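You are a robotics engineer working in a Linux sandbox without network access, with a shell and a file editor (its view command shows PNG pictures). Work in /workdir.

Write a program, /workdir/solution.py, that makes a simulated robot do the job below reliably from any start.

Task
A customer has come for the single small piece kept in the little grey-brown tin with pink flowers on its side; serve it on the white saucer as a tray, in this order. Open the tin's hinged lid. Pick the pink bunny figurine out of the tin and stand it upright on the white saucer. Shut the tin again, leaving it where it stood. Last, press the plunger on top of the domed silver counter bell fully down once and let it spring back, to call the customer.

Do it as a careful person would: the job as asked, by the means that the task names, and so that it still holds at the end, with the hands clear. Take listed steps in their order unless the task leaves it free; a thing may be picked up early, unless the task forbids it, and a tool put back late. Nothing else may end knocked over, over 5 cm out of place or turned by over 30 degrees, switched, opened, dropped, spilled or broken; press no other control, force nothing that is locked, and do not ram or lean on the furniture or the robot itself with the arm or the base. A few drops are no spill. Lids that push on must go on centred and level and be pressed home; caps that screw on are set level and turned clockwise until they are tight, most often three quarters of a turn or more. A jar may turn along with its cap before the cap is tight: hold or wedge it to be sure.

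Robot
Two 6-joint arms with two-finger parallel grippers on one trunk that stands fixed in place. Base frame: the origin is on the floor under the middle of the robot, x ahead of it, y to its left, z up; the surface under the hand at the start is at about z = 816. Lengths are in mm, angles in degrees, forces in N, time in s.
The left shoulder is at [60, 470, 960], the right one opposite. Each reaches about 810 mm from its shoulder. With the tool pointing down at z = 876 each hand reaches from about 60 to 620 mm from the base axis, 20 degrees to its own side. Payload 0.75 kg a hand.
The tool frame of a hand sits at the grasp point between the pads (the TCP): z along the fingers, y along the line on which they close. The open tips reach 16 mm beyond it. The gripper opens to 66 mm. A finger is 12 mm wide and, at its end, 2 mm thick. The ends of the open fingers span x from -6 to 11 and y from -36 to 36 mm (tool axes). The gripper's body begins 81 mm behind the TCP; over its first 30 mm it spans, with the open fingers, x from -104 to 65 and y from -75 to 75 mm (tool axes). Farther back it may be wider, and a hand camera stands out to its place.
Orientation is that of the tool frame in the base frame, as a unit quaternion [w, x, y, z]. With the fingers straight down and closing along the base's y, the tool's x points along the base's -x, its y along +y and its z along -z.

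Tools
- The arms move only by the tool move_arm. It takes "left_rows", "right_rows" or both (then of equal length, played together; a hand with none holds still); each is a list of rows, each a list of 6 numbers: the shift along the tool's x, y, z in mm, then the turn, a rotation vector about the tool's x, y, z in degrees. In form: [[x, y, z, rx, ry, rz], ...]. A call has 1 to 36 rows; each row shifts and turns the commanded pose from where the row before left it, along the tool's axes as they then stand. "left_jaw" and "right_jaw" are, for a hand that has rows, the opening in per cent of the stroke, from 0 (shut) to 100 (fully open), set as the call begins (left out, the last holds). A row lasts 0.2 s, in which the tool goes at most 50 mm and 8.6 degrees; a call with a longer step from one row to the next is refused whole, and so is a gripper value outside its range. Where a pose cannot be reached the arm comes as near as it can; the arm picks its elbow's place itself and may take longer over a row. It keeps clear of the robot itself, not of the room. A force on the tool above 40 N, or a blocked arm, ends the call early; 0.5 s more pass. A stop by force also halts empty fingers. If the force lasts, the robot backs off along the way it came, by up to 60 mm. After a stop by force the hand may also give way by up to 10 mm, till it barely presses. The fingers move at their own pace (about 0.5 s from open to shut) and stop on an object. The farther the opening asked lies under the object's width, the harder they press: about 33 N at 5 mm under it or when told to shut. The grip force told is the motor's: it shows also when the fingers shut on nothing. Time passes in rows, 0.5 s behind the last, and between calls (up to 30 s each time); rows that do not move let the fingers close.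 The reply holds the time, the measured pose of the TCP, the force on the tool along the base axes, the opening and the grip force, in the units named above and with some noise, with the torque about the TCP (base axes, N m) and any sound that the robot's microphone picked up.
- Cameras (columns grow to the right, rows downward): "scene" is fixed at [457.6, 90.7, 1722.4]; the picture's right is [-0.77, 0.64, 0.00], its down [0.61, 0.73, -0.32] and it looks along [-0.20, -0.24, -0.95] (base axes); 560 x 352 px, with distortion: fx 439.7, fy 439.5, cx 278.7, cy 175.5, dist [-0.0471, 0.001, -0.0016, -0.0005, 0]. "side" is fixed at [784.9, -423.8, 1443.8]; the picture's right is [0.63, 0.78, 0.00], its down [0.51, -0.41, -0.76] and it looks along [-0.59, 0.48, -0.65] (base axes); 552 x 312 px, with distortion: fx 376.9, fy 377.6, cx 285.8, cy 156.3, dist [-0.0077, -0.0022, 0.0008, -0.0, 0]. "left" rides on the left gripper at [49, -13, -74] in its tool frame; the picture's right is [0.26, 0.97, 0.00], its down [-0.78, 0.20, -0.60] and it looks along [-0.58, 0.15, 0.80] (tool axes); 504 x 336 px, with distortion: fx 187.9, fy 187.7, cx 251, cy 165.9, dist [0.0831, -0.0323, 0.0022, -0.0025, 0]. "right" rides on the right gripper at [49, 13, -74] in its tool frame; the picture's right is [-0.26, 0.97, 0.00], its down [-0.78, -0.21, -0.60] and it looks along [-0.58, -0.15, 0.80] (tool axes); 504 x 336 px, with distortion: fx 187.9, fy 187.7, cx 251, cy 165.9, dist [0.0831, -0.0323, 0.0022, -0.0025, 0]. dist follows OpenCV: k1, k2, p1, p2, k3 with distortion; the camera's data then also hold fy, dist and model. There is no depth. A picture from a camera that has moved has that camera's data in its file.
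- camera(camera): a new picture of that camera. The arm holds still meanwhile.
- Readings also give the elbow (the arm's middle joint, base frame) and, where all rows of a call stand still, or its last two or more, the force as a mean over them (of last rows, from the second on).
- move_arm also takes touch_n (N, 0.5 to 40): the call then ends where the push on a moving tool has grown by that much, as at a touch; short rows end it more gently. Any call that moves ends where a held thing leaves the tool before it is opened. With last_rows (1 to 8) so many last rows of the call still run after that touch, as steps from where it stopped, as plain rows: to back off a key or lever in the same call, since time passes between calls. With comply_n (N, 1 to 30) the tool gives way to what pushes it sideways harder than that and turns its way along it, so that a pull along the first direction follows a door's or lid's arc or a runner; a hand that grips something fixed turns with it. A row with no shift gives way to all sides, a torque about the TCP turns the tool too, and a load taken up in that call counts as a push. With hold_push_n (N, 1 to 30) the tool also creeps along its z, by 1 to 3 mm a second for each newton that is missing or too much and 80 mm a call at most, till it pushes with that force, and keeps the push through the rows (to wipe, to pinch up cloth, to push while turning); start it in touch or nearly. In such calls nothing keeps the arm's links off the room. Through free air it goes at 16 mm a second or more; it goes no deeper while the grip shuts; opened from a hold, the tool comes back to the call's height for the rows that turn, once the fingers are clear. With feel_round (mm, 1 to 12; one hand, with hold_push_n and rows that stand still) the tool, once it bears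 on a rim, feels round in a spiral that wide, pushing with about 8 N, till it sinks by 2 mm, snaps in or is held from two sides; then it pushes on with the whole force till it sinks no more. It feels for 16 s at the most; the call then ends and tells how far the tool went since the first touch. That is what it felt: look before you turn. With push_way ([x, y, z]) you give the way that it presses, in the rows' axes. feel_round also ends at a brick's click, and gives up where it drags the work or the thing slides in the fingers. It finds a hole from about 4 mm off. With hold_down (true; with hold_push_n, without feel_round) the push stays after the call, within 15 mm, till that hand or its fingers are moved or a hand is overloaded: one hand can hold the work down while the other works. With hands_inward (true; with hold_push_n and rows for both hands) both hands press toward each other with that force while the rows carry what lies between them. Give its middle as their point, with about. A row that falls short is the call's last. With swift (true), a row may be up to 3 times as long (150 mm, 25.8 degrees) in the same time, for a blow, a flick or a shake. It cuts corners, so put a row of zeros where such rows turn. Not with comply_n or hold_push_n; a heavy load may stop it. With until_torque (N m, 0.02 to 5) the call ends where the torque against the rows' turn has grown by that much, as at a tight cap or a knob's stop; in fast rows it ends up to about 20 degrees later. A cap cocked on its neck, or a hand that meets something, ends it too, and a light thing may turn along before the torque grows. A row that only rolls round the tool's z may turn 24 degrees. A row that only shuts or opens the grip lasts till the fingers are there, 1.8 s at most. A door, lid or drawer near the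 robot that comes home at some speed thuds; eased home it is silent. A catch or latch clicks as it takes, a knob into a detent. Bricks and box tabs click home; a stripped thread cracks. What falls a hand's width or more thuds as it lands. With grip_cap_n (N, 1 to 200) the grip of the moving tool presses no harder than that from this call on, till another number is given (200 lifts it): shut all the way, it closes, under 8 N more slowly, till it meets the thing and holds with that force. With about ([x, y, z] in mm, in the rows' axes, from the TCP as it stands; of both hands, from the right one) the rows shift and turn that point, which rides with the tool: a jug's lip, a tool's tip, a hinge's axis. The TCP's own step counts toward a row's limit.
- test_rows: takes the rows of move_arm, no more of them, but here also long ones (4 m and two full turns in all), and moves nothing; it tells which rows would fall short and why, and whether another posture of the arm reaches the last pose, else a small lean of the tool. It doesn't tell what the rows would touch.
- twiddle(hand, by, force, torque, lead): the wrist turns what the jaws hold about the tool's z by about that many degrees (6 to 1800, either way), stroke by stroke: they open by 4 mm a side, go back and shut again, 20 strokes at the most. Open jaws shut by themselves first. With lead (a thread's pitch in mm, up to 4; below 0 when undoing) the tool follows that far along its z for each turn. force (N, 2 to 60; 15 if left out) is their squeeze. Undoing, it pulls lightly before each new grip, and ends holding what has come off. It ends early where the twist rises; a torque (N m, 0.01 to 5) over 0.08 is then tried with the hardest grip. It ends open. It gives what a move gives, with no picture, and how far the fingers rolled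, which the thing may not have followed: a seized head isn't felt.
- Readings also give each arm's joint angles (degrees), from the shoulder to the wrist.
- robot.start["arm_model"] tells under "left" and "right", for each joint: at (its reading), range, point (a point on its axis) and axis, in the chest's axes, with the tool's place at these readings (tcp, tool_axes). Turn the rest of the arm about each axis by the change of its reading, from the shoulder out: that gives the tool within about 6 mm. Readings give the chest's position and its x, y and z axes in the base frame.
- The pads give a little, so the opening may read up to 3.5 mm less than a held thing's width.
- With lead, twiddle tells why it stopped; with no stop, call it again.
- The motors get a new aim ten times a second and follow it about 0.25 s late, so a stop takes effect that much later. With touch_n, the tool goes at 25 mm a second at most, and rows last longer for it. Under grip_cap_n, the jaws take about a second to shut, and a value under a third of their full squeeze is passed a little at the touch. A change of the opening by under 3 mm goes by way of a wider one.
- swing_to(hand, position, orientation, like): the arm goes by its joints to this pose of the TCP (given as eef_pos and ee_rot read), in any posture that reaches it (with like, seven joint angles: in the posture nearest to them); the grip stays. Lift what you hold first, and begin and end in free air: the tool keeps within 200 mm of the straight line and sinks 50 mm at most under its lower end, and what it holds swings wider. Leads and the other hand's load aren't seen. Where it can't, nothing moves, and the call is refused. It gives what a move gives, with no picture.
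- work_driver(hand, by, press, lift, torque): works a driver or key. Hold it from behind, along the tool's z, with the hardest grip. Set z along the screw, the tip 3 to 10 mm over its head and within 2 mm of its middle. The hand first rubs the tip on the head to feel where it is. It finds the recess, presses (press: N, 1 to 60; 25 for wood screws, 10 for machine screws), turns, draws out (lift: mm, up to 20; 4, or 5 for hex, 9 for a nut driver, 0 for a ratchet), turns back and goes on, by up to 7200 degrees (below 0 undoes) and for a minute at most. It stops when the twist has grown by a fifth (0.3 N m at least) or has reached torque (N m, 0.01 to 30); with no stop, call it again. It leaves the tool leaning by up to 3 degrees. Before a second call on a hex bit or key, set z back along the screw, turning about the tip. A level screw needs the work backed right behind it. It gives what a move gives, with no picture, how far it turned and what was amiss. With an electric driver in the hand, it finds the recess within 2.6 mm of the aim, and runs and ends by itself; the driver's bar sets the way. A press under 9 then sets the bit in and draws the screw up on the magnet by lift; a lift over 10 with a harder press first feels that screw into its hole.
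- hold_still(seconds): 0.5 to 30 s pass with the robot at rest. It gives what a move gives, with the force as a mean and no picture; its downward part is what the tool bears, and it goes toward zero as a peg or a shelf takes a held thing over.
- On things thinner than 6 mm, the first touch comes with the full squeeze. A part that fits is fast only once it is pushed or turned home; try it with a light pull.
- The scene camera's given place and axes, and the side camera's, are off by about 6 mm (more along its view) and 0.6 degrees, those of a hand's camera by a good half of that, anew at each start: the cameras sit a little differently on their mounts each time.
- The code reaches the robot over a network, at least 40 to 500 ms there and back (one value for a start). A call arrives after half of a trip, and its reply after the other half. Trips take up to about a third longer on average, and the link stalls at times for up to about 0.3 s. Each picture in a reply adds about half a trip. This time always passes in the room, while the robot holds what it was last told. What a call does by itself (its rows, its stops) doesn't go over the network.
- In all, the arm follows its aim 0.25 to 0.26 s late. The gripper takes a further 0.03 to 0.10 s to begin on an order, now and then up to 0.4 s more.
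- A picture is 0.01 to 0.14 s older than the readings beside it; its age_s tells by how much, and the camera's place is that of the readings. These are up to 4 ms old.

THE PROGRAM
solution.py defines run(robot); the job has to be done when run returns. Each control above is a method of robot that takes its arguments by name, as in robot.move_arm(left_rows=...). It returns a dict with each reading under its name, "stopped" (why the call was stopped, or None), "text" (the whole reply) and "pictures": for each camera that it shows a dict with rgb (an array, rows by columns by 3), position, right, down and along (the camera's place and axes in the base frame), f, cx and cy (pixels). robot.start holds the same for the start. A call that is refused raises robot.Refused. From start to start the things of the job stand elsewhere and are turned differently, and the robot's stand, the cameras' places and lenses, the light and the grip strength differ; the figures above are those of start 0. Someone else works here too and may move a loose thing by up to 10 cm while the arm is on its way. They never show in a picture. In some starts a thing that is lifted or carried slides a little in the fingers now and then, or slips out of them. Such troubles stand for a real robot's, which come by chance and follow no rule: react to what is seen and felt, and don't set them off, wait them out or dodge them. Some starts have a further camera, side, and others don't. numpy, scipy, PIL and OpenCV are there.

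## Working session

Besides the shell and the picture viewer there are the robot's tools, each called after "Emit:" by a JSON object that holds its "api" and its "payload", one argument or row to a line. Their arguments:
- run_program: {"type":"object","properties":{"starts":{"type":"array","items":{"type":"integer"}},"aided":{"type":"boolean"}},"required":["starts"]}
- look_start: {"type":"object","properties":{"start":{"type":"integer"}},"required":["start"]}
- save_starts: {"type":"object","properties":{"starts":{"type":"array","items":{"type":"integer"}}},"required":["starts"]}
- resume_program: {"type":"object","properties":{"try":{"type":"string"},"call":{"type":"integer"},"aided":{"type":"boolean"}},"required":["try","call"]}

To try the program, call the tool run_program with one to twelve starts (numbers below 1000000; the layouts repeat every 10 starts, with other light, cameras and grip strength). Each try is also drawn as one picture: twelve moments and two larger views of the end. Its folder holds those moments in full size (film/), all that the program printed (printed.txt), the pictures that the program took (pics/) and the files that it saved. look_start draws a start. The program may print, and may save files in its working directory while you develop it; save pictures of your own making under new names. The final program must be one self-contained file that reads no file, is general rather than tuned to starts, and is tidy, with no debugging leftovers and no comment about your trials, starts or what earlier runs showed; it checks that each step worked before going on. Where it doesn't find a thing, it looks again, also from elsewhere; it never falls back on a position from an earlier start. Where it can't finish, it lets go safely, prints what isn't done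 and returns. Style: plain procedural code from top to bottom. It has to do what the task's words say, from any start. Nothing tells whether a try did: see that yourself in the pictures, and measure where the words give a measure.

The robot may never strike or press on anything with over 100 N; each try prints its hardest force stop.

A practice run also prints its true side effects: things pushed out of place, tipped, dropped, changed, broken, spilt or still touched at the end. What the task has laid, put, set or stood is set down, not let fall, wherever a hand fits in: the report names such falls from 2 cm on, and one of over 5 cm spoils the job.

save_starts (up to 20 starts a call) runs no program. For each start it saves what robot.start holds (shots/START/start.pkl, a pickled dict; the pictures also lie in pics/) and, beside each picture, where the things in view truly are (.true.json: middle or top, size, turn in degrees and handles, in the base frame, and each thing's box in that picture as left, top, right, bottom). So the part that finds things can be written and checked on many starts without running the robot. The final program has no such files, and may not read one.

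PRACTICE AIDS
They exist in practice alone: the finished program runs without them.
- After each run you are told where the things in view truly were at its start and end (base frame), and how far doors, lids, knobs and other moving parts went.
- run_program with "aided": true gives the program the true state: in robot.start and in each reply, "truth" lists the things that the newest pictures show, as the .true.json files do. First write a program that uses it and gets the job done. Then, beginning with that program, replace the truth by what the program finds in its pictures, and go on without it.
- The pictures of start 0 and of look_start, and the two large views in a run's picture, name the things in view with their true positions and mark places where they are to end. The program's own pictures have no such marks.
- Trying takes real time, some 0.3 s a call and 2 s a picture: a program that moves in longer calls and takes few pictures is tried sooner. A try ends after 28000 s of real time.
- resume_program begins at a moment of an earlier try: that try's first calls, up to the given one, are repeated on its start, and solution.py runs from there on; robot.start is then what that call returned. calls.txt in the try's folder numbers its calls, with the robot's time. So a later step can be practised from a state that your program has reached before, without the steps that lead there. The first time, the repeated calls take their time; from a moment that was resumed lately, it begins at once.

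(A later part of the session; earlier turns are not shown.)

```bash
def leaned(arm, point, R, held=np.zeros(3)):
    """The pose that puts the tool's point `held` at this point, leaning from R no more than the reach asks."""
    axis = unit(np.cross(point - arm['points'][1], Z))
    for lean in sorted(range(-40, 62, 2), key=abs):
        tilted = turn(axis, lean) @ R
        if reaches(arm, point - tilted @ held, tilted):
            return point - tilted @ held, tilted
    raise Trouble(f"the {arm['name']} arm does not reach {np.round(point)}")


def update_pose(arm):
    """Where the tool truly is: the joints' readings plus the offsets that the hand's pictures have shown."""
    arm['p'], arm['R'], _ = forward(arm, arm['q'] + arm['offset'])


def take_readings(arm, reply):
    name = arm['name']
    w, x, y, z = reply[name + '_ee_rot']
    arm['q'] = inverse(arm, np.array(reply[name + '_eef_pos']), Rotation.from_quat([x, y, z, w]).as_matrix(),
                       np.array(reply[name + '_joint angles'])[JOINTS])
    update_pose(arm)
    arm['gap'], arm['force'] = reply[name + '_finger_gap'], np.array(reply[name + '_ft_force'])
    if arm['gap'] < 15:
        arm['load'] = None


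def follow(arm, poses, gap, rest, **options):
    """Leads the tool through the poses in one call, taking up each joint's play in the way that it turns.

    The slack, from -1 to 1, tells where in its play a joint's command lies.
    """
    play = PLAY + PLAY_BY_REACH * length((arm['p'] + arm['R'] @ WRIST - arm['points'][1])[:2])
    q, turned_at, slack, rows = arm['q'], arm['q'], arm['slack'], []
    p0, R0, _ = forward(arm, q + slack * play)
    for p, R in poses:
        goal = inverse(arm, p, R, q + arm['offset']) - arm['offset']
        if not within_limits(arm, goal, 0):
            raise Trouble(f"the {arm['name']} arm has no good posture for {np.round(p)}")
        turning = np.abs(goal - q) > 0.07
        turned_at = np.where(turning & ((goal - q) * slack < 0), q, turned_at)
        slack, q = np.where(turning, np.sign(goal - q), slack), np.where(turning, goal, q)
        p1, R1, _ = forward(arm, q + slack * play)
        rows.append([float(v) for v in (*(R0.T @ (p1 - p0)), *turn_vector(R0.T @ R1))])
        p0, R0 = p1, R1
    options[arm['name'] + '_rows'] = rows + [[0.0] * 6] * rest
    if gap is not None:
        options[arm['name'] + '_jaw'] = 100 * float(gap) / STROKE
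    reply = arm['robot'].move_arm(**options)
    take_readings(arm, reply)
    arm['goal'] = q  # DEV
    dragged = (np.abs(slack) == 1) & ((arm['q'] - turned_at) * slack > 0.3)
    arm['slack'] = np.where(dragged, slack, np.clip(slack + (q - arm['q']) / play, -1, 1))
    return reply


def lead(arm, poses, gap=None, rest=1, **options):
    """Follows any number of poses and gives the text of the last reply; gives up if the arm is stopped."""
    loaded = arm['load'] is not None
    for first in range(0, max(1, len(poses)), 34):
        reply = follow(arm, poses[first:first + 34], gap, rest, **options)
        if reply['stopped'] or 'out of reach' in reply['text']:
            arm['slack'] = np.zeros(6)
            raise Trouble(f"the {arm['name']} arm was stopped: {reply['stopped'] or 'out of reach'}")
        if loaded and arm['load'] is None:
            raise Trouble('the bunny slipped out of the fingers')
    return reply['text']


def line(arm, p, R, speed, pivot):
    """Poses that take the tool's point `pivot` straight to its place, at most `speed` mm a row and eased at both ends."""
    now, goal = arm['q'] + arm['offset'], posture(arm, p, R)
    start, end = arm['p'] + arm['R'] @ pivot, p + R @ pivot
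    span = max(length(p - arm['p']), length(turn_vector(R @ arm['R'].T)) * 6, np.abs(goal - now)[3:].max() * 5)
    count = int(max(1, np.ceil(1.6 * span / speed), np.ceil(np.sqrt(span) * 0.8)))
    poses = []
    for share in (1 - np.cos(np.pi * np.arange(1, count + 1) / count)) / 2:
        turned = forward(arm, now + share * (goal - now))[1]
        poses.append((start + share * (end - start) - turned @ pivot, turned))
    return poses


def go(arm, p, R, speed=30, within=np.inf, gap=None, pivot=WRIST):
    """Moves to a pose, and corrects till the tool is within so many mm of it."""
    heard = lead(arm, line(arm, p, R, speed, pivot), gap)
    for _ in range(4):
        if length(arm['p'] - p) < within:
            break
        lead(arm, line(arm, p, R, speed, pivot))
    return heard


def grip(arm, force):
    lead(arm, [], 0, 4, grip_cap_n=force)


def let_go(arm, gap):
    arm['load'] = None
    lead(arm, [], gap, 4)
    lead(arm, [], gap, 1, grip_cap_n=200)


def feel_down(arm, depth, step=2.5):
    """Lowers the tool a step at a time, by `depth` at most; tells whether something held it up."""
    p, R = arm['p'], arm['R']
    for _ in range(int(depth / step) + 3):
        before = arm['p'][2]
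        lead(arm, [(np.r_[p[:2], before - step * share], R) for share in (0.5, 1)])
        if before - arm['p'][2] < 0.6 * step and arm['force'][2] > 9:
            return True
        if arm['p'][2] < p[2] - depth:
            break
    return False
EOF
python3 - <<'EOF'
p='/workdir/parts/20_vision.py'; s=open(p).read()
s=s.replace("thing['shape'](pose)","thing['shape'](pose, view['t'])").replace("for unit in np.eye(len(numbers))","for way in np.eye(len(numbers))").replace("0.01 * unit","0.01 * way")
s=s.replace('''def pixel_values(''','''def pixels_of(view, points):
    return project(view, (points - view['t']) @ view['R'])


def covered_by(view, pixels):
    """The mask of the picture's part that lies between these pixels."""
    mask = np.zeros(view['free'].shape, np.uint8)
    return cv2.fillConvexPoly(mask, cv2.convexHull(pixels.astype(np.int32)), 1)


def pixel_values(''')
a=s.index('def fit_edges(')
s=s[:a]+s[a:].replace('pixels_of(','shown_at(')
open(p,'w').write(s)
p='/workdir/parts/25_look.py'; s=open(p).read()
a=s.index('def hand_view('); b=s.index('def fit_thing(')
s=s[:a]+'''def hand_view(arm):
    """A new picture from the hand, with its fingers blanked out."""
    view = make_view(arm['robot'].camera(camera=arm['name'])['pictures'][arm['name']])
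    R = view['R'] @ arm['camera_axes'].T
    arm['q'] = inverse(arm, view['t'] - R @ arm['camera_told'], R, arm['q'])
    update_pose(arm)
    if not arm['calibrated'] and arm['load'] is None:
        calibrate(arm, view)
    for side in (1, -1):
        knuckle = (np.array([[20, 40, -32], [10, 90, -40]]) + arm['gap'] / 2 * Y) * [1, side, 1]
        points = np.vstack([finger_corners(arm['gap'], side, 20), finger_corners(arm['gap'], side, 40),
                            finger_corners(arm['gap'], side, 70)[3:], knuckle])
        finger = covered_by(view, project(view, (points - arm['camera_place']) @ arm['camera_axes']))
        view['free'] &= cv2.dilate(finger, np.ones((9, 9), np.uint8)) == 0
    view['R'], view['t'] = hand_camera(arm, arm['offset'])
    return view


'''+s[b:]
s=s.replace("(*thing['shape'](n[6:]), *hand_camera(arm, n[:6]))","(*thing['shape'](n[6:], view['t']), *hand_camera(arm, n[:6]))")
open(p,'w').write(s)
EOF
cat > parts/30_find.py <<'EOF'


# ---------------------------------------------------------------- getting to the things
# The world is a dict of the robot, its arms, and the pose at which each thing was last seen.

SAFE_HEIGHT = TABLE + 150
LOOKOUTS = [np.array([x, y, TABLE, 0, 0, 0, 0.0]) for x in (400, 530) for y in (0, -190, 190, -370, 370)]


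def on_thing(pose, point, R, held):
    """The tool's pose that has axes R and its point `held` at `point`, both given in the thing's axes."""
    origin, axes = frame(pose)
    return origin + axes @ (point - R @ held), axes @ R


def free_gap(arm):
    return STROKE if arm['load'] is None else None


def rise(arm):
    if arm['p'][2] < SAFE_HEIGHT - 20:
        go(arm, *leaned(arm, np.r_[arm['p'][:2], SAFE_HEIGHT], arm['R']), speed=15)


def park(arm):
    place = np.array([270, 480 * arm['side'], TABLE + 240])
    if arm['load'] is None and length(arm['p'] - place) > 40:
        rise(arm)
        go(arm, place, DOWN, gap=STROKE)


def take_turn(world, arm):
    """Gets the other arm out of this one's way."""
    for other in world['arms']:
        if other is not arm:
            park(other)
    return arm


def nearer_arm(world, pose):
    return world['arms'][0 if pose[1] > -20 else 1]


def holder(world):
    return next((arm for arm in world['arms'] if arm['load'] is not None), None)


def view_from(arm, point, heading=0.0, distance=125):
    """A view of this point from above and in front."""
    rise(arm)
    go(arm, *leaned(arm, point, turn(Z, heading) @ pitched(22), np.array([10, 0, distance])), gap=free_gap(arm))
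    return hand_view(arm)


def fixed_views(world):
    for arm in world['arms']:
        park(arm)
    for camera in ('scene', 'side'):
        if camera in world['robot'].start['pictures']:
            yield make_view(world['robot'].camera(camera=camera)['pictures'][camera])


def survey(view, thing, lid=0.0):
    """The likeliest pose of the thing in a view of the whole counter."""
    rough, fine = (range(-90, 90, 15), range(-12, 13, 4)) if thing['turns'] else ([0], [0])
    pose, _ = search(view, thing, [np.array([450, 0, TABLE, 0, 0, t, lid]) for t in rough], 460, thing['margin'] * 1.2)
    return search(view, thing, [pose + [0, 0, 0, 0, 0, t, 0] for t in fine], 10, 2)[0]


def guesses(world, thing):
    last = world[thing['name']]
    yield last
    for view in fixed_views(world):
        yield survey(view, thing, last[6])
    for lookout in LOOKOUTS:
        yield np.r_[lookout[:6], last[6]]


def find(world, thing, arm=None):
    """Seeks a thing with a hand's camera: where it was, where the fixed cameras suggest, then all over the counter.

    Gives the arm and its view, with the thing in the middle.
    """
    for guess in guesses(world, thing):
        looking = take_turn(world, arm or nearer_arm(world, guess))
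        for _ in range(3):
            if not can_view(looking, guess):
                break
            view = view_from(looking, guess[:3] + 40 * Z, np.clip(guess[5], -40, 40))
            pose = locate(looking, view, thing, guess, widely=True)
            if pose is None:
                break
            if length(pose[:2] - guess[:2]) < 30:
                world[thing['name']] = pose
                return looking, view
            guess = pose
    raise Trouble(f"the {thing['name']} is not to be found")


def can_view(arm, pose):
    return 150 < length(pose[:2] - arm['points'][1][:2]) < ARM_LENGTH + HAND_LENGTH + 20 and pose[0] > 150


def look(world, arm, thing, within=15):
    """Looks again at a thing that the hand is about to work on, and notes its pose."""
    before, arm['view'] = world[thing['name']], hand_view(arm)
    pose = locate(arm, arm['view'], thing, before)
    if pose is None:
        raise Trouble(f"the {thing['name']} is not where it was")
    world[thing['name']] = pose
    if length(pose[:2] - before[:2]) > within:
        raise Trouble(f"the {thing['name']} has been moved")
    return pose
EOF
cat > parts/40_lid.py <<'EOF'


# ---------------------------------------------------------------- the lid

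LID_SHUT, LID_AJAR, LID_OPEN = 2.5, 24.0, 89.0      # degrees up to which it is shut, from which it is ajar and open


def tin_model(tin):
    return SHUT_TIN if tin[6] < LID_SHUT else OPEN_TIN


def round_hinge(point, degrees):
    return HINGE + turn(Y, degrees) @ (point - HINGE)


def astride(arm, lean):
    """The fingers closing across the tin, the hand leaning over the tin's end that is nearer to the arm."""
    return turn(X, -lean * arm['side']) @ turn(Z, -90 * arm['side']) @ DOWN


def pinch_pose(arm, tin, lean, lid, back=0.0):
    point = np.array([0, 25 * arm['side'], TIN_RIM + 4 + back]) - back * 0.5 * astride(arm, lean)[:, 2]
    return on_thing(tin, round_hinge(point, lid), turn(Y, lid) @ astride(arm, lean), TIP_FRONT)


def plan_pinch(world):
    """The arm, its lean and the angle to which it can lift the lid."""
    for lean in range(40, 65, 2):
        angle = max(30, 42 - 0.7 * (lean - 40))
        for arm in world['arms']:
            if all(reaches(arm, *pinch_pose(arm, world['tin'], lean, *stage)) for stage in ((0, 55), (angle, 22))):
                return arm, lean, angle
    raise Trouble('no arm reaches the lid')


def lift_lid(world, arm, lean, angle):
    """Pinches the lid and lifts it far enough for a finger to get under its edge."""
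    tin, model = world['tin'], tin_model(world['tin'])
    for back, speed, within in ((55, 30, 25), (18, 12, 12), (4, 6, 8)):
        go(arm, *pinch_pose(arm, tin, lean, tin[6], back), speed, gap=STROKE)
        tin = look(world, arm, model, within)
    go(arm, *pinch_pose(arm, tin, lean, tin[6]), 6, within=1.5)
    grip(arm, 12)
    if not 35 < arm['gap'] < 45:
        raise Trouble('the fingers missed the lid')
    first = [pinch_pose(arm, tin, lean, lid) for lid in np.linspace(tin[6], tin[6] + 12, 9)]
    lead(arm, first[1:])
    lifted = locate(arm, hand_view(arm), OPEN_TIN, tin + [0, 0, 0, 0, 0, 0, 12], resting=False)
    if lifted is None or lifted[6] < tin[6] + 5:
        lead(arm, first[::-1])
        raise Trouble('the lid did not come up')
    lead(arm, [pinch_pose(arm, tin, lean, lid) for lid in np.linspace(tin[6] + 12, angle, 16)[1:]])
    world['tin'] = np.r_[tin[:6], angle]
    let_go(arm, 58)
    go(arm, *pinch_pose(arm, tin, lean, angle, 22), 10)


def push_pose(tin, lid, clear=0.0):
    edge = round_hinge(np.array([-TIN_HALF[0], 0, TIN_RIM + 0.7]), lid)
    return on_thing(tin, edge + clear * np.array([-0.85, 0, 0.3]), pitched(45), FINGER_BACK)


def push_lid_open(world, arm):
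    """Swings the lid back with the backs of the fingers under its front edge."""
    go(arm, *push_pose(world['tin'], world['tin'][6], 50), gap=46)
    tin = look(world, arm, OPEN_TIN)
    go(arm, *push_pose(tin, tin[6], 10), 8, within=2.5)
    lead(arm, [push_pose(tin, lid) for lid in np.linspace(tin[6], 97, 24)])
    world['tin'] = np.r_[tin[:6], 96]
    go(arm, *push_pose(tin, 97, 35), 10)


def open_tin(world):
    """Each of the four steps does what is to be done next, and gives True once it finds its part of the job done."""
    arm, _ = find(world, OPEN_TIN, plan_pinch(world)[0] if world['tin'][6] < LID_AJAR else None)
    if world['tin'][6] > LID_OPEN:
        return True
    if world['tin'][6] > LID_AJAR:
        push_lid_open(world, arm)
    elif plan_pinch(world)[0] is arm:
        lift_lid(world, *plan_pinch(world))
    return False


def shut_pose(arm, tin, lean, lid, up=0.0):
    """The tip of the far finger on the lid's top; beyond a right angle it stands off behind the lid."""
    point = round_hinge(np.array([-9, 0, TIN_TOP]), min(lid, 90)) + 0.55 * max(0, lid - 90) * X + up * Z
    return on_thing(tin, point - 25 * X, astride(arm, lean), TIP_FRONT)


def plan_shutting(world):
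    for lean in range(36, 65, 2):
        for arm in world['arms']:
            if reaches(arm, *shut_pose(arm, world['tin'], lean, 130, 45)):
                return arm, lean
    raise Trouble('no arm reaches behind the lid')


def shut_tin(world):
    arm, _ = find(world, OPEN_TIN, plan_shutting(world)[0])
    if world['tin'][6] < LID_SHUT:
        return True
    planned, lean = plan_shutting(world)
    if planned is arm:
        behind = world['tin'][6] + 30
        go(arm, *shut_pose(arm, world['tin'], lean, behind, 45), gap=50)
        tin = look(world, arm, OPEN_TIN, 20)
        go(arm, *shut_pose(arm, tin, lean, behind), 8, within=3)
        for lids in np.split(np.r_[np.arange(behind, 12, -4), np.arange(12, -6, -1.2)], [5,8,12,18]):  # DEV
            lead(arm, [shut_pose(arm, tin, lean, lid) for lid in lids]); hand_view(arm)  # DEV
        world['tin'] = np.r_[tin[:6], 0]
        go(arm, *shut_pose(arm, tin, lean, 0, 35), 10)
    return False
EOF
cat > parts/50_bunny.py <<'EOF'


# ---------------------------------------------------------------- seeing the bunny

def ground(world, point):
    """The height of what lies under this point: the saucer or the counter."""
    return TABLE + np.interp(length(point[:2] - world['saucer'][:2]), SAUCER_RADII, SAUCER_HEIGHTS)


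def over_tin(world, point):
    return bool(np.all(np.abs(seen_from(world['tin'], point)[:2]) < TIN_HALF + 4))


def upright(pose):
    return length(pose[3:5]) < 20


def fit_bunny(view, model, starts, spread):
    """The best fit from any of these poses, and its support."""
    information, fits = np.diag(1 / np.array(spread, float) ** 2), []
    for start in starts:
        numbers, _, support = fit_edges(view, lambda n: (*model['shape'](n, view['t']), view['R'], view['t']),
                                        start[:6], start[:6], information)
        surprise = (numbers - start[:6]) @ information @ (numbers - start[:6])
        fits.append((np.r_[numbers, 0], support - 0.01 * max(0, surprise - 8)))
    return max(fits, key=lambda fit: fit[1])


def likeliest(view, model, poses, radius, step, count):
    return [pose for pose, _ in sorted((search(view, model, [p], radius, step) for p in poses), key=lambda r: -r[1])[:count]]


def bunny_in_tin(world, view):
    """The pose of the bunny if it stands in the tin."""
    tin, (a, b) = world['tin'], TIN_HALF - TIN_WALL - 1
    mouth = np.array([point_of(tin, [x, y, TIN_RIM]) for x in (-a, a) for y in (-b, b)])
    view = dict(view, free=view['free'] & (covered_by(view, pixels_of(view, mouth)) > 0))
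    poses = [np.r_[point_of(tin, [2, y, TIN_FLOOR]), 0, 0, tin[5] + t, 0] for y in range(-30, 31, 6) for t in (-40, 0, 40)]
    pose, support = fit_bunny(view, BUNNY_IN_TIN, likeliest(view, BUNNY_IN_TIN, poses, 4, 2, 3), (3, 3, 1, 2, 2, 20))
    print('   bunny in tin', np.round(pose, 1), 'support %.2f' % support)  # DEV
    return pose if support > 0.65 else None


def peach_spots(world, view):
    """The places of the patches that have the bunny's colour and about its size, the likeliest first."""
    hue = -np.diff(np.log(view['rgb']), axis=2)
    hue -= np.median(hue[view['free']], 0)
    likeness = np.linalg.norm((hue - [0.17, 0.12]) / [0.09, 0.09], axis=2)
    body = np.array([point_of(world['tin'], [x, y, z]) for x in (-21, 21) for y in (-54, 54) for z in (0, TIN_RIM)])
    mask = (likeness < 1) & view['free'] & (covered_by(view, pixels_of(view, body)) == 0)
    mask = cv2.morphologyEx(mask.astype(np.uint8), cv2.MORPH_OPEN, np.ones((3, 3), np.uint8))
    count, labels, stats, middles = cv2.connectedComponentsWithStats(mask)
    picture, spots = view['picture'], []
    for label in range(1, count):
        ray = view['R'] @ np.r_[(middles[label] - [picture['cx'], picture['cy']]) / picture['f'], 1]
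        depth = (TABLE + 20 - view['t'][2]) / min(ray[2], -1e-3)
        place, area = view['t'] + depth * ray, stats[label, 4] * (depth / picture['f']) ** 2
        if 200 < area < 4000 and 150 < place[0] < 750 and abs(place[1]) < 600:
            spots.append((likeness[labels == label].mean() + 0.3 * abs(np.log(area / 1100)), place))
    return [place for _, place in sorted(spots, key=lambda spot: spot[0])]


def bunny_at(world, view, place):
    """The pose of the bunny if it stands or lies on the line of sight to this place."""
    def resting(R, height):
        middle = view['t'] + (place - view['t']) * (ground(world, place) + height - view['t'][2]) / (place - view['t'])[2]
        return pose_of(middle - R @ BUNNY_MIDDLE, R)

    standing = [resting(turn(Z, heading), BUNNY_MIDDLE[2]) for heading in range(0, 360, 20)]
    lying = [resting(turn(Z, heading) @ turn(Y, 90) @ turn(Z, roll), 13) for heading in range(0, 360, 15) for roll in range(0, 360, 45)]
    fits = (fit_bunny(view, BUNNY, likeliest(view, BUNNY, standing, 10, 2, 3), (6, 6, 2.5, 2, 2, 20)),
            fit_bunny(view, BUNNY, likeliest(view, BUNNY, lying, 10, 2, 6), (8, 8, 3, 12, 12, 25)))
    print('   bunny at', *[(np.round(f[0], 1).tolist(), round(f[1], 2)) for f in fits])  # DEV
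    pose, support = max(fits, key=lambda fit: fit[1])
    return pose if support > 0.75 else None


def bunny_near(world, view, place, radius):
    for spot in sorted(peach_spots(world, view), key=lambda spot: length(spot - place))[:3]:
        pose = bunny_at(world, view, spot) if length((spot - place)[:2]) < radius else None
        if pose is not None:
            return pose
    return None


def bunny_places(world):
    """Where to look for the bunny: where it was last, in the tin, where the fixed cameras suggest, all over the counter."""
    if world['bunny'] is not None:
        yield point_of(world['bunny'], BUNNY_MIDDLE)
    yield world['tin'][:3]
    for view in fixed_views(world):
        yield from peach_spots(world, view)[:3]
    for lookout in [world['saucer'], *LOOKOUTS]:
        yield lookout[:3]


def find_bunny(world):
    """Gives the arm that has found the bunny and has it in view."""
    for place in bunny_places(world):
        if over_tin(world, place):
            arm, view = find(world, OPEN_TIN, plan_tin_grasp(world)[0])
            pose = bunny_in_tin(world, view)
        else:
            arm, pose = take_turn(world, world['arms'][0 if place[1] > 60 else 1]), None
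            for distance, radius in ((130, 200), (70, 40)):
                if not can_view(arm, place):
                    break
                view = view_from(arm, np.r_[place[:2], TABLE + 30], 0, distance)
                if length(place[:2] - world['saucer'][:2]) < 100:
                    saucer = locate(arm, view, SAUCER, world['saucer'], widely=True)
                    world['saucer'] = world['saucer'] if saucer is None else saucer
                pose = bunny_near(world, view, place, radius)
                if pose is None:
                    break
                place = point_of(pose, BUNNY_MIDDLE)
        if pose is not None:
            world['bunny'] = pose
            return arm
    raise Trouble('the bunny is not to be found')


# ---------------------------------------------------------------- picking up the bunny

def take_hold(world, arm):
    grip(arm, 20)
    if not 18 < arm['gap'] < 39:
        raise Trouble('the fingers missed the bunny')
    origin, R = frame(world['bunny'])
    arm['load'] = arm['R'].T @ (origin - arm['p']), arm['R'].T @ R


def held_pose(arm, load):
    return pose_of(arm['p'] + arm['R'] @ load[0], arm['R'] @ load[1])


def tin_grasp(arm, tin, point, least=0):
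    """The fingertips at this point of the tin, clear of its front wall and of the open lid, rolled as the reach asks."""
    for roll in range(least, 30):
        p, R = on_thing(tin, point, turn(X, -roll * arm['side']) @ pitched(15), TIP_MIDDLE)
        if reaches(arm, p, R):
            return p, R, roll
    return p, R, np.inf


def plan_tin_grasp(world):
    """The arm that reaches into the tin, the right one if it can, and its roll."""
    rolls = [tin_grasp(arm, world['tin'], np.array([6.5, 0, 40]))[2] for arm in world['arms']]
    best = 1 if rolls[1] <= max(10, rolls[0]) else 0
    if rolls[best] > 18:
        raise Trouble('no arm reaches into the tin')
    return world['arms'][best], rolls[best]


def pick_from_tin(world, arm, roll):
    def above(height):
        return tin_grasp(arm, world['tin'], np.array([6.5, aside, height]), roll)[:2]

    aside = seen_from(world['tin'], world['bunny'][:3])[1]
    go(arm, *above(TIN_RIM + 28), gap=48)
    look(world, arm, OPEN_TIN)
    bunny = bunny_in_tin(world, arm['view'])
    if bunny is None:
        raise Trouble('the bunny does not stand in the tin')
    in_tin = seen_from(world['tin'], bunny[:3])
    aside, room = in_tin[1], TIN_HALF[1] - TIN_WALL - abs(in_tin[1])
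    gap = np.clip(2 * (room - 20), 41, 48)
    depth = np.clip(2 * (room - gap / 2 - 2), 17, 32)
    go(arm, *above(TIN_RIM + 8), 6, within=2, gap=gap)
    look(world, arm, OPEN_TIN, 5)
    world['bunny'] = np.r_[point_of(world['tin'], in_tin), bunny[3:]]
    go(arm, *above(TIN_RIM - depth), 5, within=2)
    hand_view(arm)  # DEV
    take_hold(world, arm)
    hand_view(arm)  # DEV
    lead(arm, [above(height) for height in np.arange(TIN_RIM - depth + 1, 2 * TIN_RIM - depth + 7, 3.5)])


def clearance(world, p, R, gap):
    """How far the hand in this pose stays from the tin and the bell, and its body from the counter."""
    body = np.array([[x, y, z] for x in np.linspace(-104, 65, 6) for y in np.linspace(-75, 75, 6) for z in (-81, -111)])
    points = np.vstack([body] + [finger_corners(gap + 4, side, back) for side in (1, -1) for back in (20, 45, 70)]) @ R.T + p
    to_tin = np.abs(seen_from(world['tin'], points) - [9, 0, 0]) - [30, TIN_HALF[1], 102]
    to_bell = np.maximum(np.linalg.norm((points - world['bell'][:3])[:, :2], axis=1) - 44, points[:, 2] - TABLE - PLUNGER_TOP)
    return min(to_tin.max(1).min(), to_bell.min(), points[:len(body), 2].min() - TABLE - 15)


def grasps(world, bunny):
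    """The tool's poses for taking the bunny from the counter or the saucer, the better ones first.

    A standing bunny is held by its ears, a lying one by its head and from the head's side, so that it can be stood up.
    """
    origin, axes = frame(bunny)
    if upright(bunny):
        heading = (bunny[5] + 90) % 180 - 90
        for pitch, roll in ((15, 0), (30, 0), (0, 0), (15, 12), (15, -12), (42, 0), (30, 12), (30, -12), (-15, 0)):
            for flip in (0, 180):
                R = turn(Z, heading + flip) @ turn(X, roll) @ pitched(pitch)
                yield origin + 28 * Z - R @ (TIP_MIDDLE - 4 * Z), R
    else:
        head, heading = point_of(bunny, BUNNY_HEAD), np.degrees(np.arctan2(axes[1, 2], axes[0, 2]))
        for pitch, flip in ((-38, 0), (-28, 0), (0, 0), (0, 180), (15, 0), (-15, 180), (30, 0)):
            R = turn(Z, heading + flip) @ pitched(pitch)
            floor = max(ground(world, head + side * R[:, 1]) for side in (-20, 20))
            depth = np.clip(head[2] - floor - 4, 3, 8)
            yield head + R[:, 2] * depth / -R[2, 2] - R @ TIP_MIDDLE, R


def plan_grasp(world, arms):
    """The first of the arms that can take the bunny from the counter or the saucer, and the number of its grasp."""
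    for room in (12, 0):
        for arm in arms:
            for number, (p, R) in enumerate(grasps(world, world['bunny'])):
                if reaches(arm, p, R) and reaches(arm, p + 50 * Z, R) and clearance(world, p, R, 54) > room:
                    return arm, number
    raise Trouble('no arm can get at the bunny')


def pick_from_counter(world, arm, number):
    rise(arm)
    p, R = list(grasps(world, world['bunny']))[number]
    go(arm, *leaned(arm, np.r_[p[:2], SAFE_HEIGHT], R), gap=54)
    for up in (48, 30):
        go(arm, p + up * Z, R, 12, within=3)
        bunny = bunny_near(world, hand_view(arm), point_of(world['bunny'], BUNNY_MIDDLE), 40)
        if bunny is None or length(frame(bunny)[1][:, 2] - frame(world['bunny'])[1][:, 2]) > 0.4:
            raise Trouble('the bunny is not as it was')
        world['bunny'] = bunny
        p, R = min(grasps(world, bunny), key=lambda grasp: length(turn_vector(grasp[1] @ R.T)))
    go(arm, p, R, 6, within=2.5)
    hand_view(arm)  # DEV
    take_hold(world, arm)
    hand_view(arm)  # DEV
    go(arm, p + 35 * Z, R, 8)


# ---------------------------------------------------------------- setting down the bunny

def set_down_pose(load, place, R):
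    """The tool's pose with axes R in which the bunny rests at this place, on its foot if it is upright."""
    axes = R @ load[1]
    middle = np.zeros(3) if axes[2, 2] > 0.9 else axes @ BUNNY_MIDDLE - 13 * Z
    return place - middle - R @ load[0], R


def plan_set_down(world, arm, R, load, place, standing=True):
    """The tool's axes for standing the bunny at this place, or for laying it there with its head toward the arm."""
    if standing:
        R = righting(R @ load[1]) @ R
        heading = -np.degrees(np.arctan2(-R[0, 1], R[1, 1]))
    else:
        head, way = (R @ load[1])[:, 2], arm['points'][1] - place
        heading = np.degrees(np.arctan2(way[1], way[0]) - np.arctan2(head[1], head[0]))
    for change in sorted(range(-180, 180, 15), key=abs)[:24 if standing else 7]:
        p, turned = set_down_pose(load, place, turn(Z, heading + change) @ R)
        if reaches(arm, p, turned) and reaches(arm, p + 35 * Z, turned) and clearance(world, p, turned, 54) > 8:
            return turned
    return None


def saucer_well(world):
    return world['saucer'][:3] + SAUCER_HEIGHTS[0] * Z


def bare_spot(world):
    """A bare place on the counter at which one hand can leave the bunny for the other."""
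    view = next(fixed_views(world))
    xs, ys = np.arange(240, 620, 5), np.arange(-250, 250, 5)
    grid = np.array([[[x, y, TABLE] for y in ys] for x in xs])
    pixels = pixels_of(view, grid)
    tones, away = pixel_values(view['tone'], pixels), np.linalg.norm((grid - world['tin'][:3])[..., :2], axis=2)
    bare = np.all(np.abs(tones - np.median(tones[(away > 65) & (away < 110)], 0)) < [0.25, 0.06], axis=2)
    bare &= pixel_values(view['free'], pixels) & (away > 55)
    room = 5 * cv2.distanceTransform(np.pad(bare, 1).astype(np.uint8), cv2.DIST_L2, 5)[1:-1, 1:-1]
    for index in np.argsort(0.1 * away - np.minimum(room, 55), axis=None):
        place = grid.reshape(-1, 3)[index]
        if room.flat[index] > 30 and all(reaches(arm, place + 80 * Z, pitched(15)) for arm in world['arms']):
            return place
    raise Trouble('there is no bare place on the counter that both arms reach')


def carry(world, arm, place, R):
    """Takes the bunny to just above this place, low but clear of the tin and the bell."""
    def foot():
        return held_pose(arm, arm['load'])[:3]

    p, R = set_down_pose(arm['load'], place + 28 * Z, R)
    if over_tin(world, foot()):
        aside = seen_from(world['tin'], place)[1]
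        way_out = point_of(world['tin'], [-10, np.sign(aside) * 100, 0] if abs(aside) > 100 else [-65, aside / 2, 0])
        go(arm, *leaned(arm, arm['p'] + (way_out - foot()) * [1, 1, 0], arm['R']), 15, pivot=TIP_MIDDLE)
    way = [(arm['p'] + share * (p - arm['p']), arm['R'] if share < 0.5 else R) for share in np.linspace(0.2, 0.8, 7)]
    if min(clearance(world, *pose, 40) for pose in way) < 5 or length(turn_vector(R @ arm['R'].T)) > 100:
        rise(arm)
        go(arm, *leaned(arm, np.r_[p[:2], SAFE_HEIGHT], R), 22)
    go(arm, p, R, 15, pivot=TIP_MIDDLE)


def see_load(arm, view):
    """Notes how the bunny now sits in the fingers."""
    pose = held_pose(arm, arm['load'])
    starts = [pose - [0, 0, sunk, 0, 0, 0, 0] for sunk in (0, 5, 10)]
    starts += likeliest(view, BUNNY, starts, 6, 2, 1)
    pose, support = fit_bunny(view, BUNNY, starts, (3, 3, 4, 8, 8, 12))
    print('   held', np.round(held_pose(arm, arm['load']), 1), '->', np.round(pose, 1), 'support %.2f' % support)  # DEV
    if support > 0.75:
        origin, R = frame(pose)
        arm['load'] = arm['R'].T @ (origin - arm['p']), arm['R'].T @ R


def release_bunny(world, arm):
    world['bunny'] = held_pose(arm, arm['load'])
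    let_go(arm, 54)
    go(arm, *leaned(arm, arm['p'] + 45 * Z - 8 * arm['R'][:, 2], arm['R']), 8)


def set_down(world, arm, spot):
    """Puts the bunny in the middle of the saucer, or on the spot if one is given."""
    def plan():
        place = saucer_well(world) if spot is None else spot
        for standing in (True, False):
            R = plan_set_down(world, arm, arm['R'], arm['load'], place, standing)
            if R is not None:
                return place, R
        raise Trouble('the hand cannot get to where the bunny is to go')

    carry(world, arm, *plan())
    for up in (14, 5):
        if spot is None:
            look(world, arm, SAUCER, 30)
        see_load(arm, arm['view'] if spot is None else hand_view(arm))
        place, R = plan()
        go(arm, *set_down_pose(arm['load'], place + up * Z, R), 6, within=4, pivot=TIP_MIDDLE)
    if not feel_down(arm, 18):
        raise Trouble('the bunny does not come to rest')
    hand_view(arm)  # DEV
    release_bunny(world, arm)


def served(world):
    return upright(world['bunny']) and length((world['bunny'] - world['saucer'])[:2]) < 18


def pick_bunny(world, looking):
    """Picks up the bunny; gives the arm, and a spot for handing over if that arm does not reach the saucer."""
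    in_tin = over_tin(world, world['bunny'][:3])
    arms = sorted(world['arms'], key=lambda arm: length(arm['points'][1] - world['saucer'][:3]))
    arm, way = plan_tin_grasp(world) if in_tin else plan_grasp(world, arms)
    spot = None if leans_within(arm, saucer_well(world) + 75 * Z) else bare_spot(world)
    take_turn(world, arm)
    if in_tin:
        if arm is not looking or spot is not None:
            find(world, OPEN_TIN, arm)
        pick_from_tin(world, arm, way)
    else:
        pick_from_counter(world, arm, way)
    return arm, spot


def leans_within(arm, point):
    return reaches(arm, point, pitched(15))


def serve_bunny(world):
    arm, spot = holder(world), None
    if arm is None:
        looking = find_bunny(world)
        if served(world):
            return True
    else:
        find(world, SAUCER, arm)
        spot = None if leans_within(arm, saucer_well(world) + 75 * Z) else bare_spot(world)
    try:
        if arm is None:
            arm, spot = pick_bunny(world, looking)
        set_down(world, arm, spot)
    except Trouble:
        for arm in world['arms']:
            if arm['gap'] < 15:
                world['bunny'] = pose_of(arm['p'] - BUNNY_MIDDLE, np.eye(3))
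        raise
    return False
EOF
cat > parts/60_bell.py <<'EOF'


# ---------------------------------------------------------------- the bell

def ring_bell(world):
    arm, _ = find(world, BELL)
    R = leaned(arm, world['bell'][:3] + (PLUNGER_TOP + 50) * Z, DOWN, TIP_MIDDLE)[1]
    for up, speed in ((40, 20), (14, 10)):
        go(arm, world['bell'][:3] + (PLUNGER_TOP + up) * Z - R @ TIP_MIDDLE, R, speed, gap=3)
        look(world, arm, BELL)
    top = world['bell'][:3] + PLUNGER_TOP * Z - R @ TIP_MIDDLE
    go(arm, top + 7 * Z, R, 4, within=1.5)
    hand_view(arm)  # DEV
    heard = go(arm, top - (PLUNGER_TRAVEL + 4) * Z, R, 4)
    bottomed = feel_down(arm, 6)
    depth = top[2] - arm['p'][2]
    print('pressed', (top - arm['p']).round(1), bottomed)  # DEV
    hand_view(arm)  # DEV
    go(arm, top + 35 * Z, R, 10)
    if not (bottomed and ('heard' in heard or abs(depth - PLUNGER_TRAVEL) < 3)):
        raise Trouble('the plunger did not go down')
    return True


# ---------------------------------------------------------------- the job

STEPS = ((open_tin, 'opening the tin'), (serve_bunny, 'standing the bunny on the saucer'),
         (shut_tin, 'shutting the tin'), (ring_bell, 'ringing the bell'))


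def back_off(world):
    """Frees the hands that do not carry the bunny from whatever they are at, and lifts them clear."""
    for arm in world['arms']:
        if arm['load'] is None and arm['p'][2] < SAFE_HEIGHT - 20:
            let_go(arm, np.clip(arm['gap'] + 14, 0, STROKE) if 15 < arm['gap'] < 45 else min(max(arm['gap'], 0), STROKE))
            go(arm, *leaned(arm, arm['p'] - 25 * arm['R'][:, 2], arm['R']), 8)
            rise(arm)


def persist(world, step):
    """Goes on with a step till it is done, or has met with trouble too often."""
    troubles = 0
    for _ in range(16):
        try:
            if troubles:
                back_off(world)
            if step(world):
                return True
        except (Trouble, world['robot'].Refused) as trouble:
            print(f'Trouble: {trouble}.')
            troubles += 1
            if troubles == 6:
                break
    return False


def withdraw(world):
    for arm in world['arms']:
        park(arm)


def run(robot):
    world = {'robot': robot, 'arms': [make_arm(robot, 'left'), make_arm(robot, 'right')], 'bunny': None}
    view = next(fixed_views(world))
    for thing in (SHUT_TIN, SAUCER, BELL):
        world[thing['name']] = survey(view, thing)
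    for number, (step, _) in enumerate(STEPS):
        print('==', step.__name__)  # DEV
        if not persist(world, step):
            print('Not done:', ', '.join(words for _, words in STEPS[number:]) + '.')
            break
    withdraw(world)
EOF
cat > parts/dev.py <<'EOF'

import pickle, builtins, traceback
LOG = open('log.txt', 'w')
def print(*a):
    builtins.print(*a, file=LOG, flush=True)
    if str(a[0]).startswith(('Trouble', 'Not done')): builtins.print(str(CALLS[0]), ' '.join(map(str, a))[:150])
np.set_printoptions(suppress=True, precision=1, linewidth=200)
CALLS = [0]
class Logged:
    def __init__(s, robot):
        s.robot = robot; s.start = robot.start; s.Refused = robot.Refused; s.T = {}; s.n = 0
    def camera(s, camera):
        r = s.robot.camera(camera=camera); s.n += 1; CALLS[0] = s.n
        for t in r.get('truth', []): s.T[t['name']] = t
        t = s.T; f = lambda k: '%d,%d,%d' % tuple(t[k]['centre']) + ('' if k in ('saucer', 'counter bell') else '/%s/%s' % (t[k].get('yaw'), t[k].get('tilt'))) if k in t else None
        print(s.n, 'PIC', camera, *(('lid', t.get('floral tin lid', {}).get('now'), 'tin', f('floral tin'), 'bunny', f('pink bunny figurine'), 'saucer', f('saucer'), 'bell', f('counter bell'), t.get('bell plunger', {}).get('now')) if t else ()))
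        return r
    def move_arm(s, **k):
        r = s.robot.move_arm(**k); s.n += 1; CALLS[0] = s.n; h = 'left' if 'left_rows' in k else 'right'
        extra = [l for l in r['text'].split('\n') if not any(l.startswith(x) for x in ('time', 'left_', 'right_', 'chest', 'left joints', 'right joints', 'stopped'))]
        print(s.n, h[0], 't%.0f' % r['time'], len(k[h+'_rows']), np.array(r[h+'_eef_pos']), 'F', np.array(r[h+'_ft_force']).round(), 'gap', r[h+'_finger_gap'], r[h+'_gripper_force'], r['stopped'] or '', extra or '')
        return r
    def __getattr__(s, k): return getattr(s.robot, k)
_hand_view = hand_view
VIEWS = []
def hand_view(arm):
    v = _hand_view(arm); VIEWS.append({'n': arm['robot'].n, 'arm': {k: np.copy(x) if isinstance(x, np.ndarray) else x for k, x in arm.items() if k not in ('robot', 'view')}, 'picture': v['picture'], 'free': v['free'], 'truth': dict(arm['robot'].T), 'fits': [], 'world': {k: x for k, x in WORLD[0].items() if k not in ('robot', 'arms')}}); return v
WORLD = [{}]
_persist = persist
def persist(world, step):
    WORLD[0] = world; return _persist(world, step)
_locate = locate
def locate(arm, view, thing, pose, *a, **k):
    p = _locate(arm, view, thing, pose, *a, **k); VIEWS[-1]['fits'].append((thing['name'], thing['lid'], pose, p, view['R'], view['t'], k)); return p
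_fit_bunny = fit_bunny
def fit_bunny(view, model, starts, spread):
    r = _fit_bunny(view, model, starts, spread); VIEWS[-1]['fits'].append(('bunny', False, r[0], r[0] if r[1] > .75 else None, view['R'], view['t'], r[1])); return r
_follow = follow
def follow(arm, poses, gap, rest, **k):
    q0 = arm['q'].copy(); r = _follow(arm, poses, gap, rest, **k)
    if len(poses): print('      miss', arm['p'] - poses[-1][0], 'joints', (arm['q'] - arm['goal']), 'moved', arm['q'] - q0)
    return r
_run = run
def run(robot):
    try: _run(Logged(robot))
    finally: pickle.dump(VIEWS, open('views.pkl', 'wb'))
EOF
cat > mk.sh <<'EOF'
#!/bin/bash
# mk.sh [extra.py] : dev build with logging;  mk.sh final : the plain program
cd /workdir
if [ "$1" = final ]; then cat parts/[0-9]*.py | grep -v '# DEV$' > solution.py; else cat parts/[0-9]*.py $1 parts/dev.py > solution.py; fi
python3 -m py_compile solution.py
EOF
sed -i "s/e,b=thing\['shape'\](pose)/e,b=thing['shape'](pose,view['t'])/" sim.py
cat > tp1.py <<'EOF'
from sim import *
for s in range(10):
    st=start(s); T=truth(s); rb=Fake(st); w={'arms':[make_arm(rb,'left'),make_arm(rb,'right')]}
    w['tin']=np.r_[T['floral tin']['centre'][:2],816,0,0,0,0]
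    t=time.time(); a,l,g=plan_pinch(w); b,R=plan_tin_grasp(w); c,l2=plan_shutting(w)
    print(s,w['tin'][:2],a['name'],l,g,b['name'],R,tin_grasp(b,w['tin'],np.array([6.5,0,95]))[2],c['name'],l2,'%.2f'%(time.time()-t))
a=w['arms'][1]; rng=np.random.default_rng(0); bad=0;n=0
for i in range(400):
    q=np.array([rng.uniform(-10,80),rng.uniform(-40,40),rng.uniform(25,130),rng.uniform(-80,80),rng.uniform(25,120),rng.uniform(-170,170)])
    p,R,_=forward(a,q)
    if R[2,2]>-.45: continue
    n+=1
    try: q1=posture(a,p,R); ok=np.abs(q1-q).max()<.5
    except Trouble: ok=False
    bad+=not ok
print(bad,n)
EOF
python3 tp1.py; ./mk.sh
```

```text
0 [419. -50.] right 40 42.0 right 0 0 left 36 0.08
1 [469.  50.] left 46 37.8 left 0 0 left 36 0.12
2 [419. -50.] right 40 42.0 right 0 0 left 36 0.09
3 [419.   0.] left 42 40.6 right 0 0 left 36 0.07
4 [419. -50.] right 40 42.0 right 0 0 left 36 0.07
5 [469.   0.] left 52 33.6 right 5 9 left 36 0.19
6 [419.  50.] left 40 42.0 right 9 13 left 36 0.05
7 [519.  50.] left 56 30.8 left 4 8 left 40 0.29
8 [419.   0.] left 42 40.6 right 0 0 left 36 0.11
9 [469.   0.] left 52 33.6 right 5 9 left 36 0.27
1 197
```

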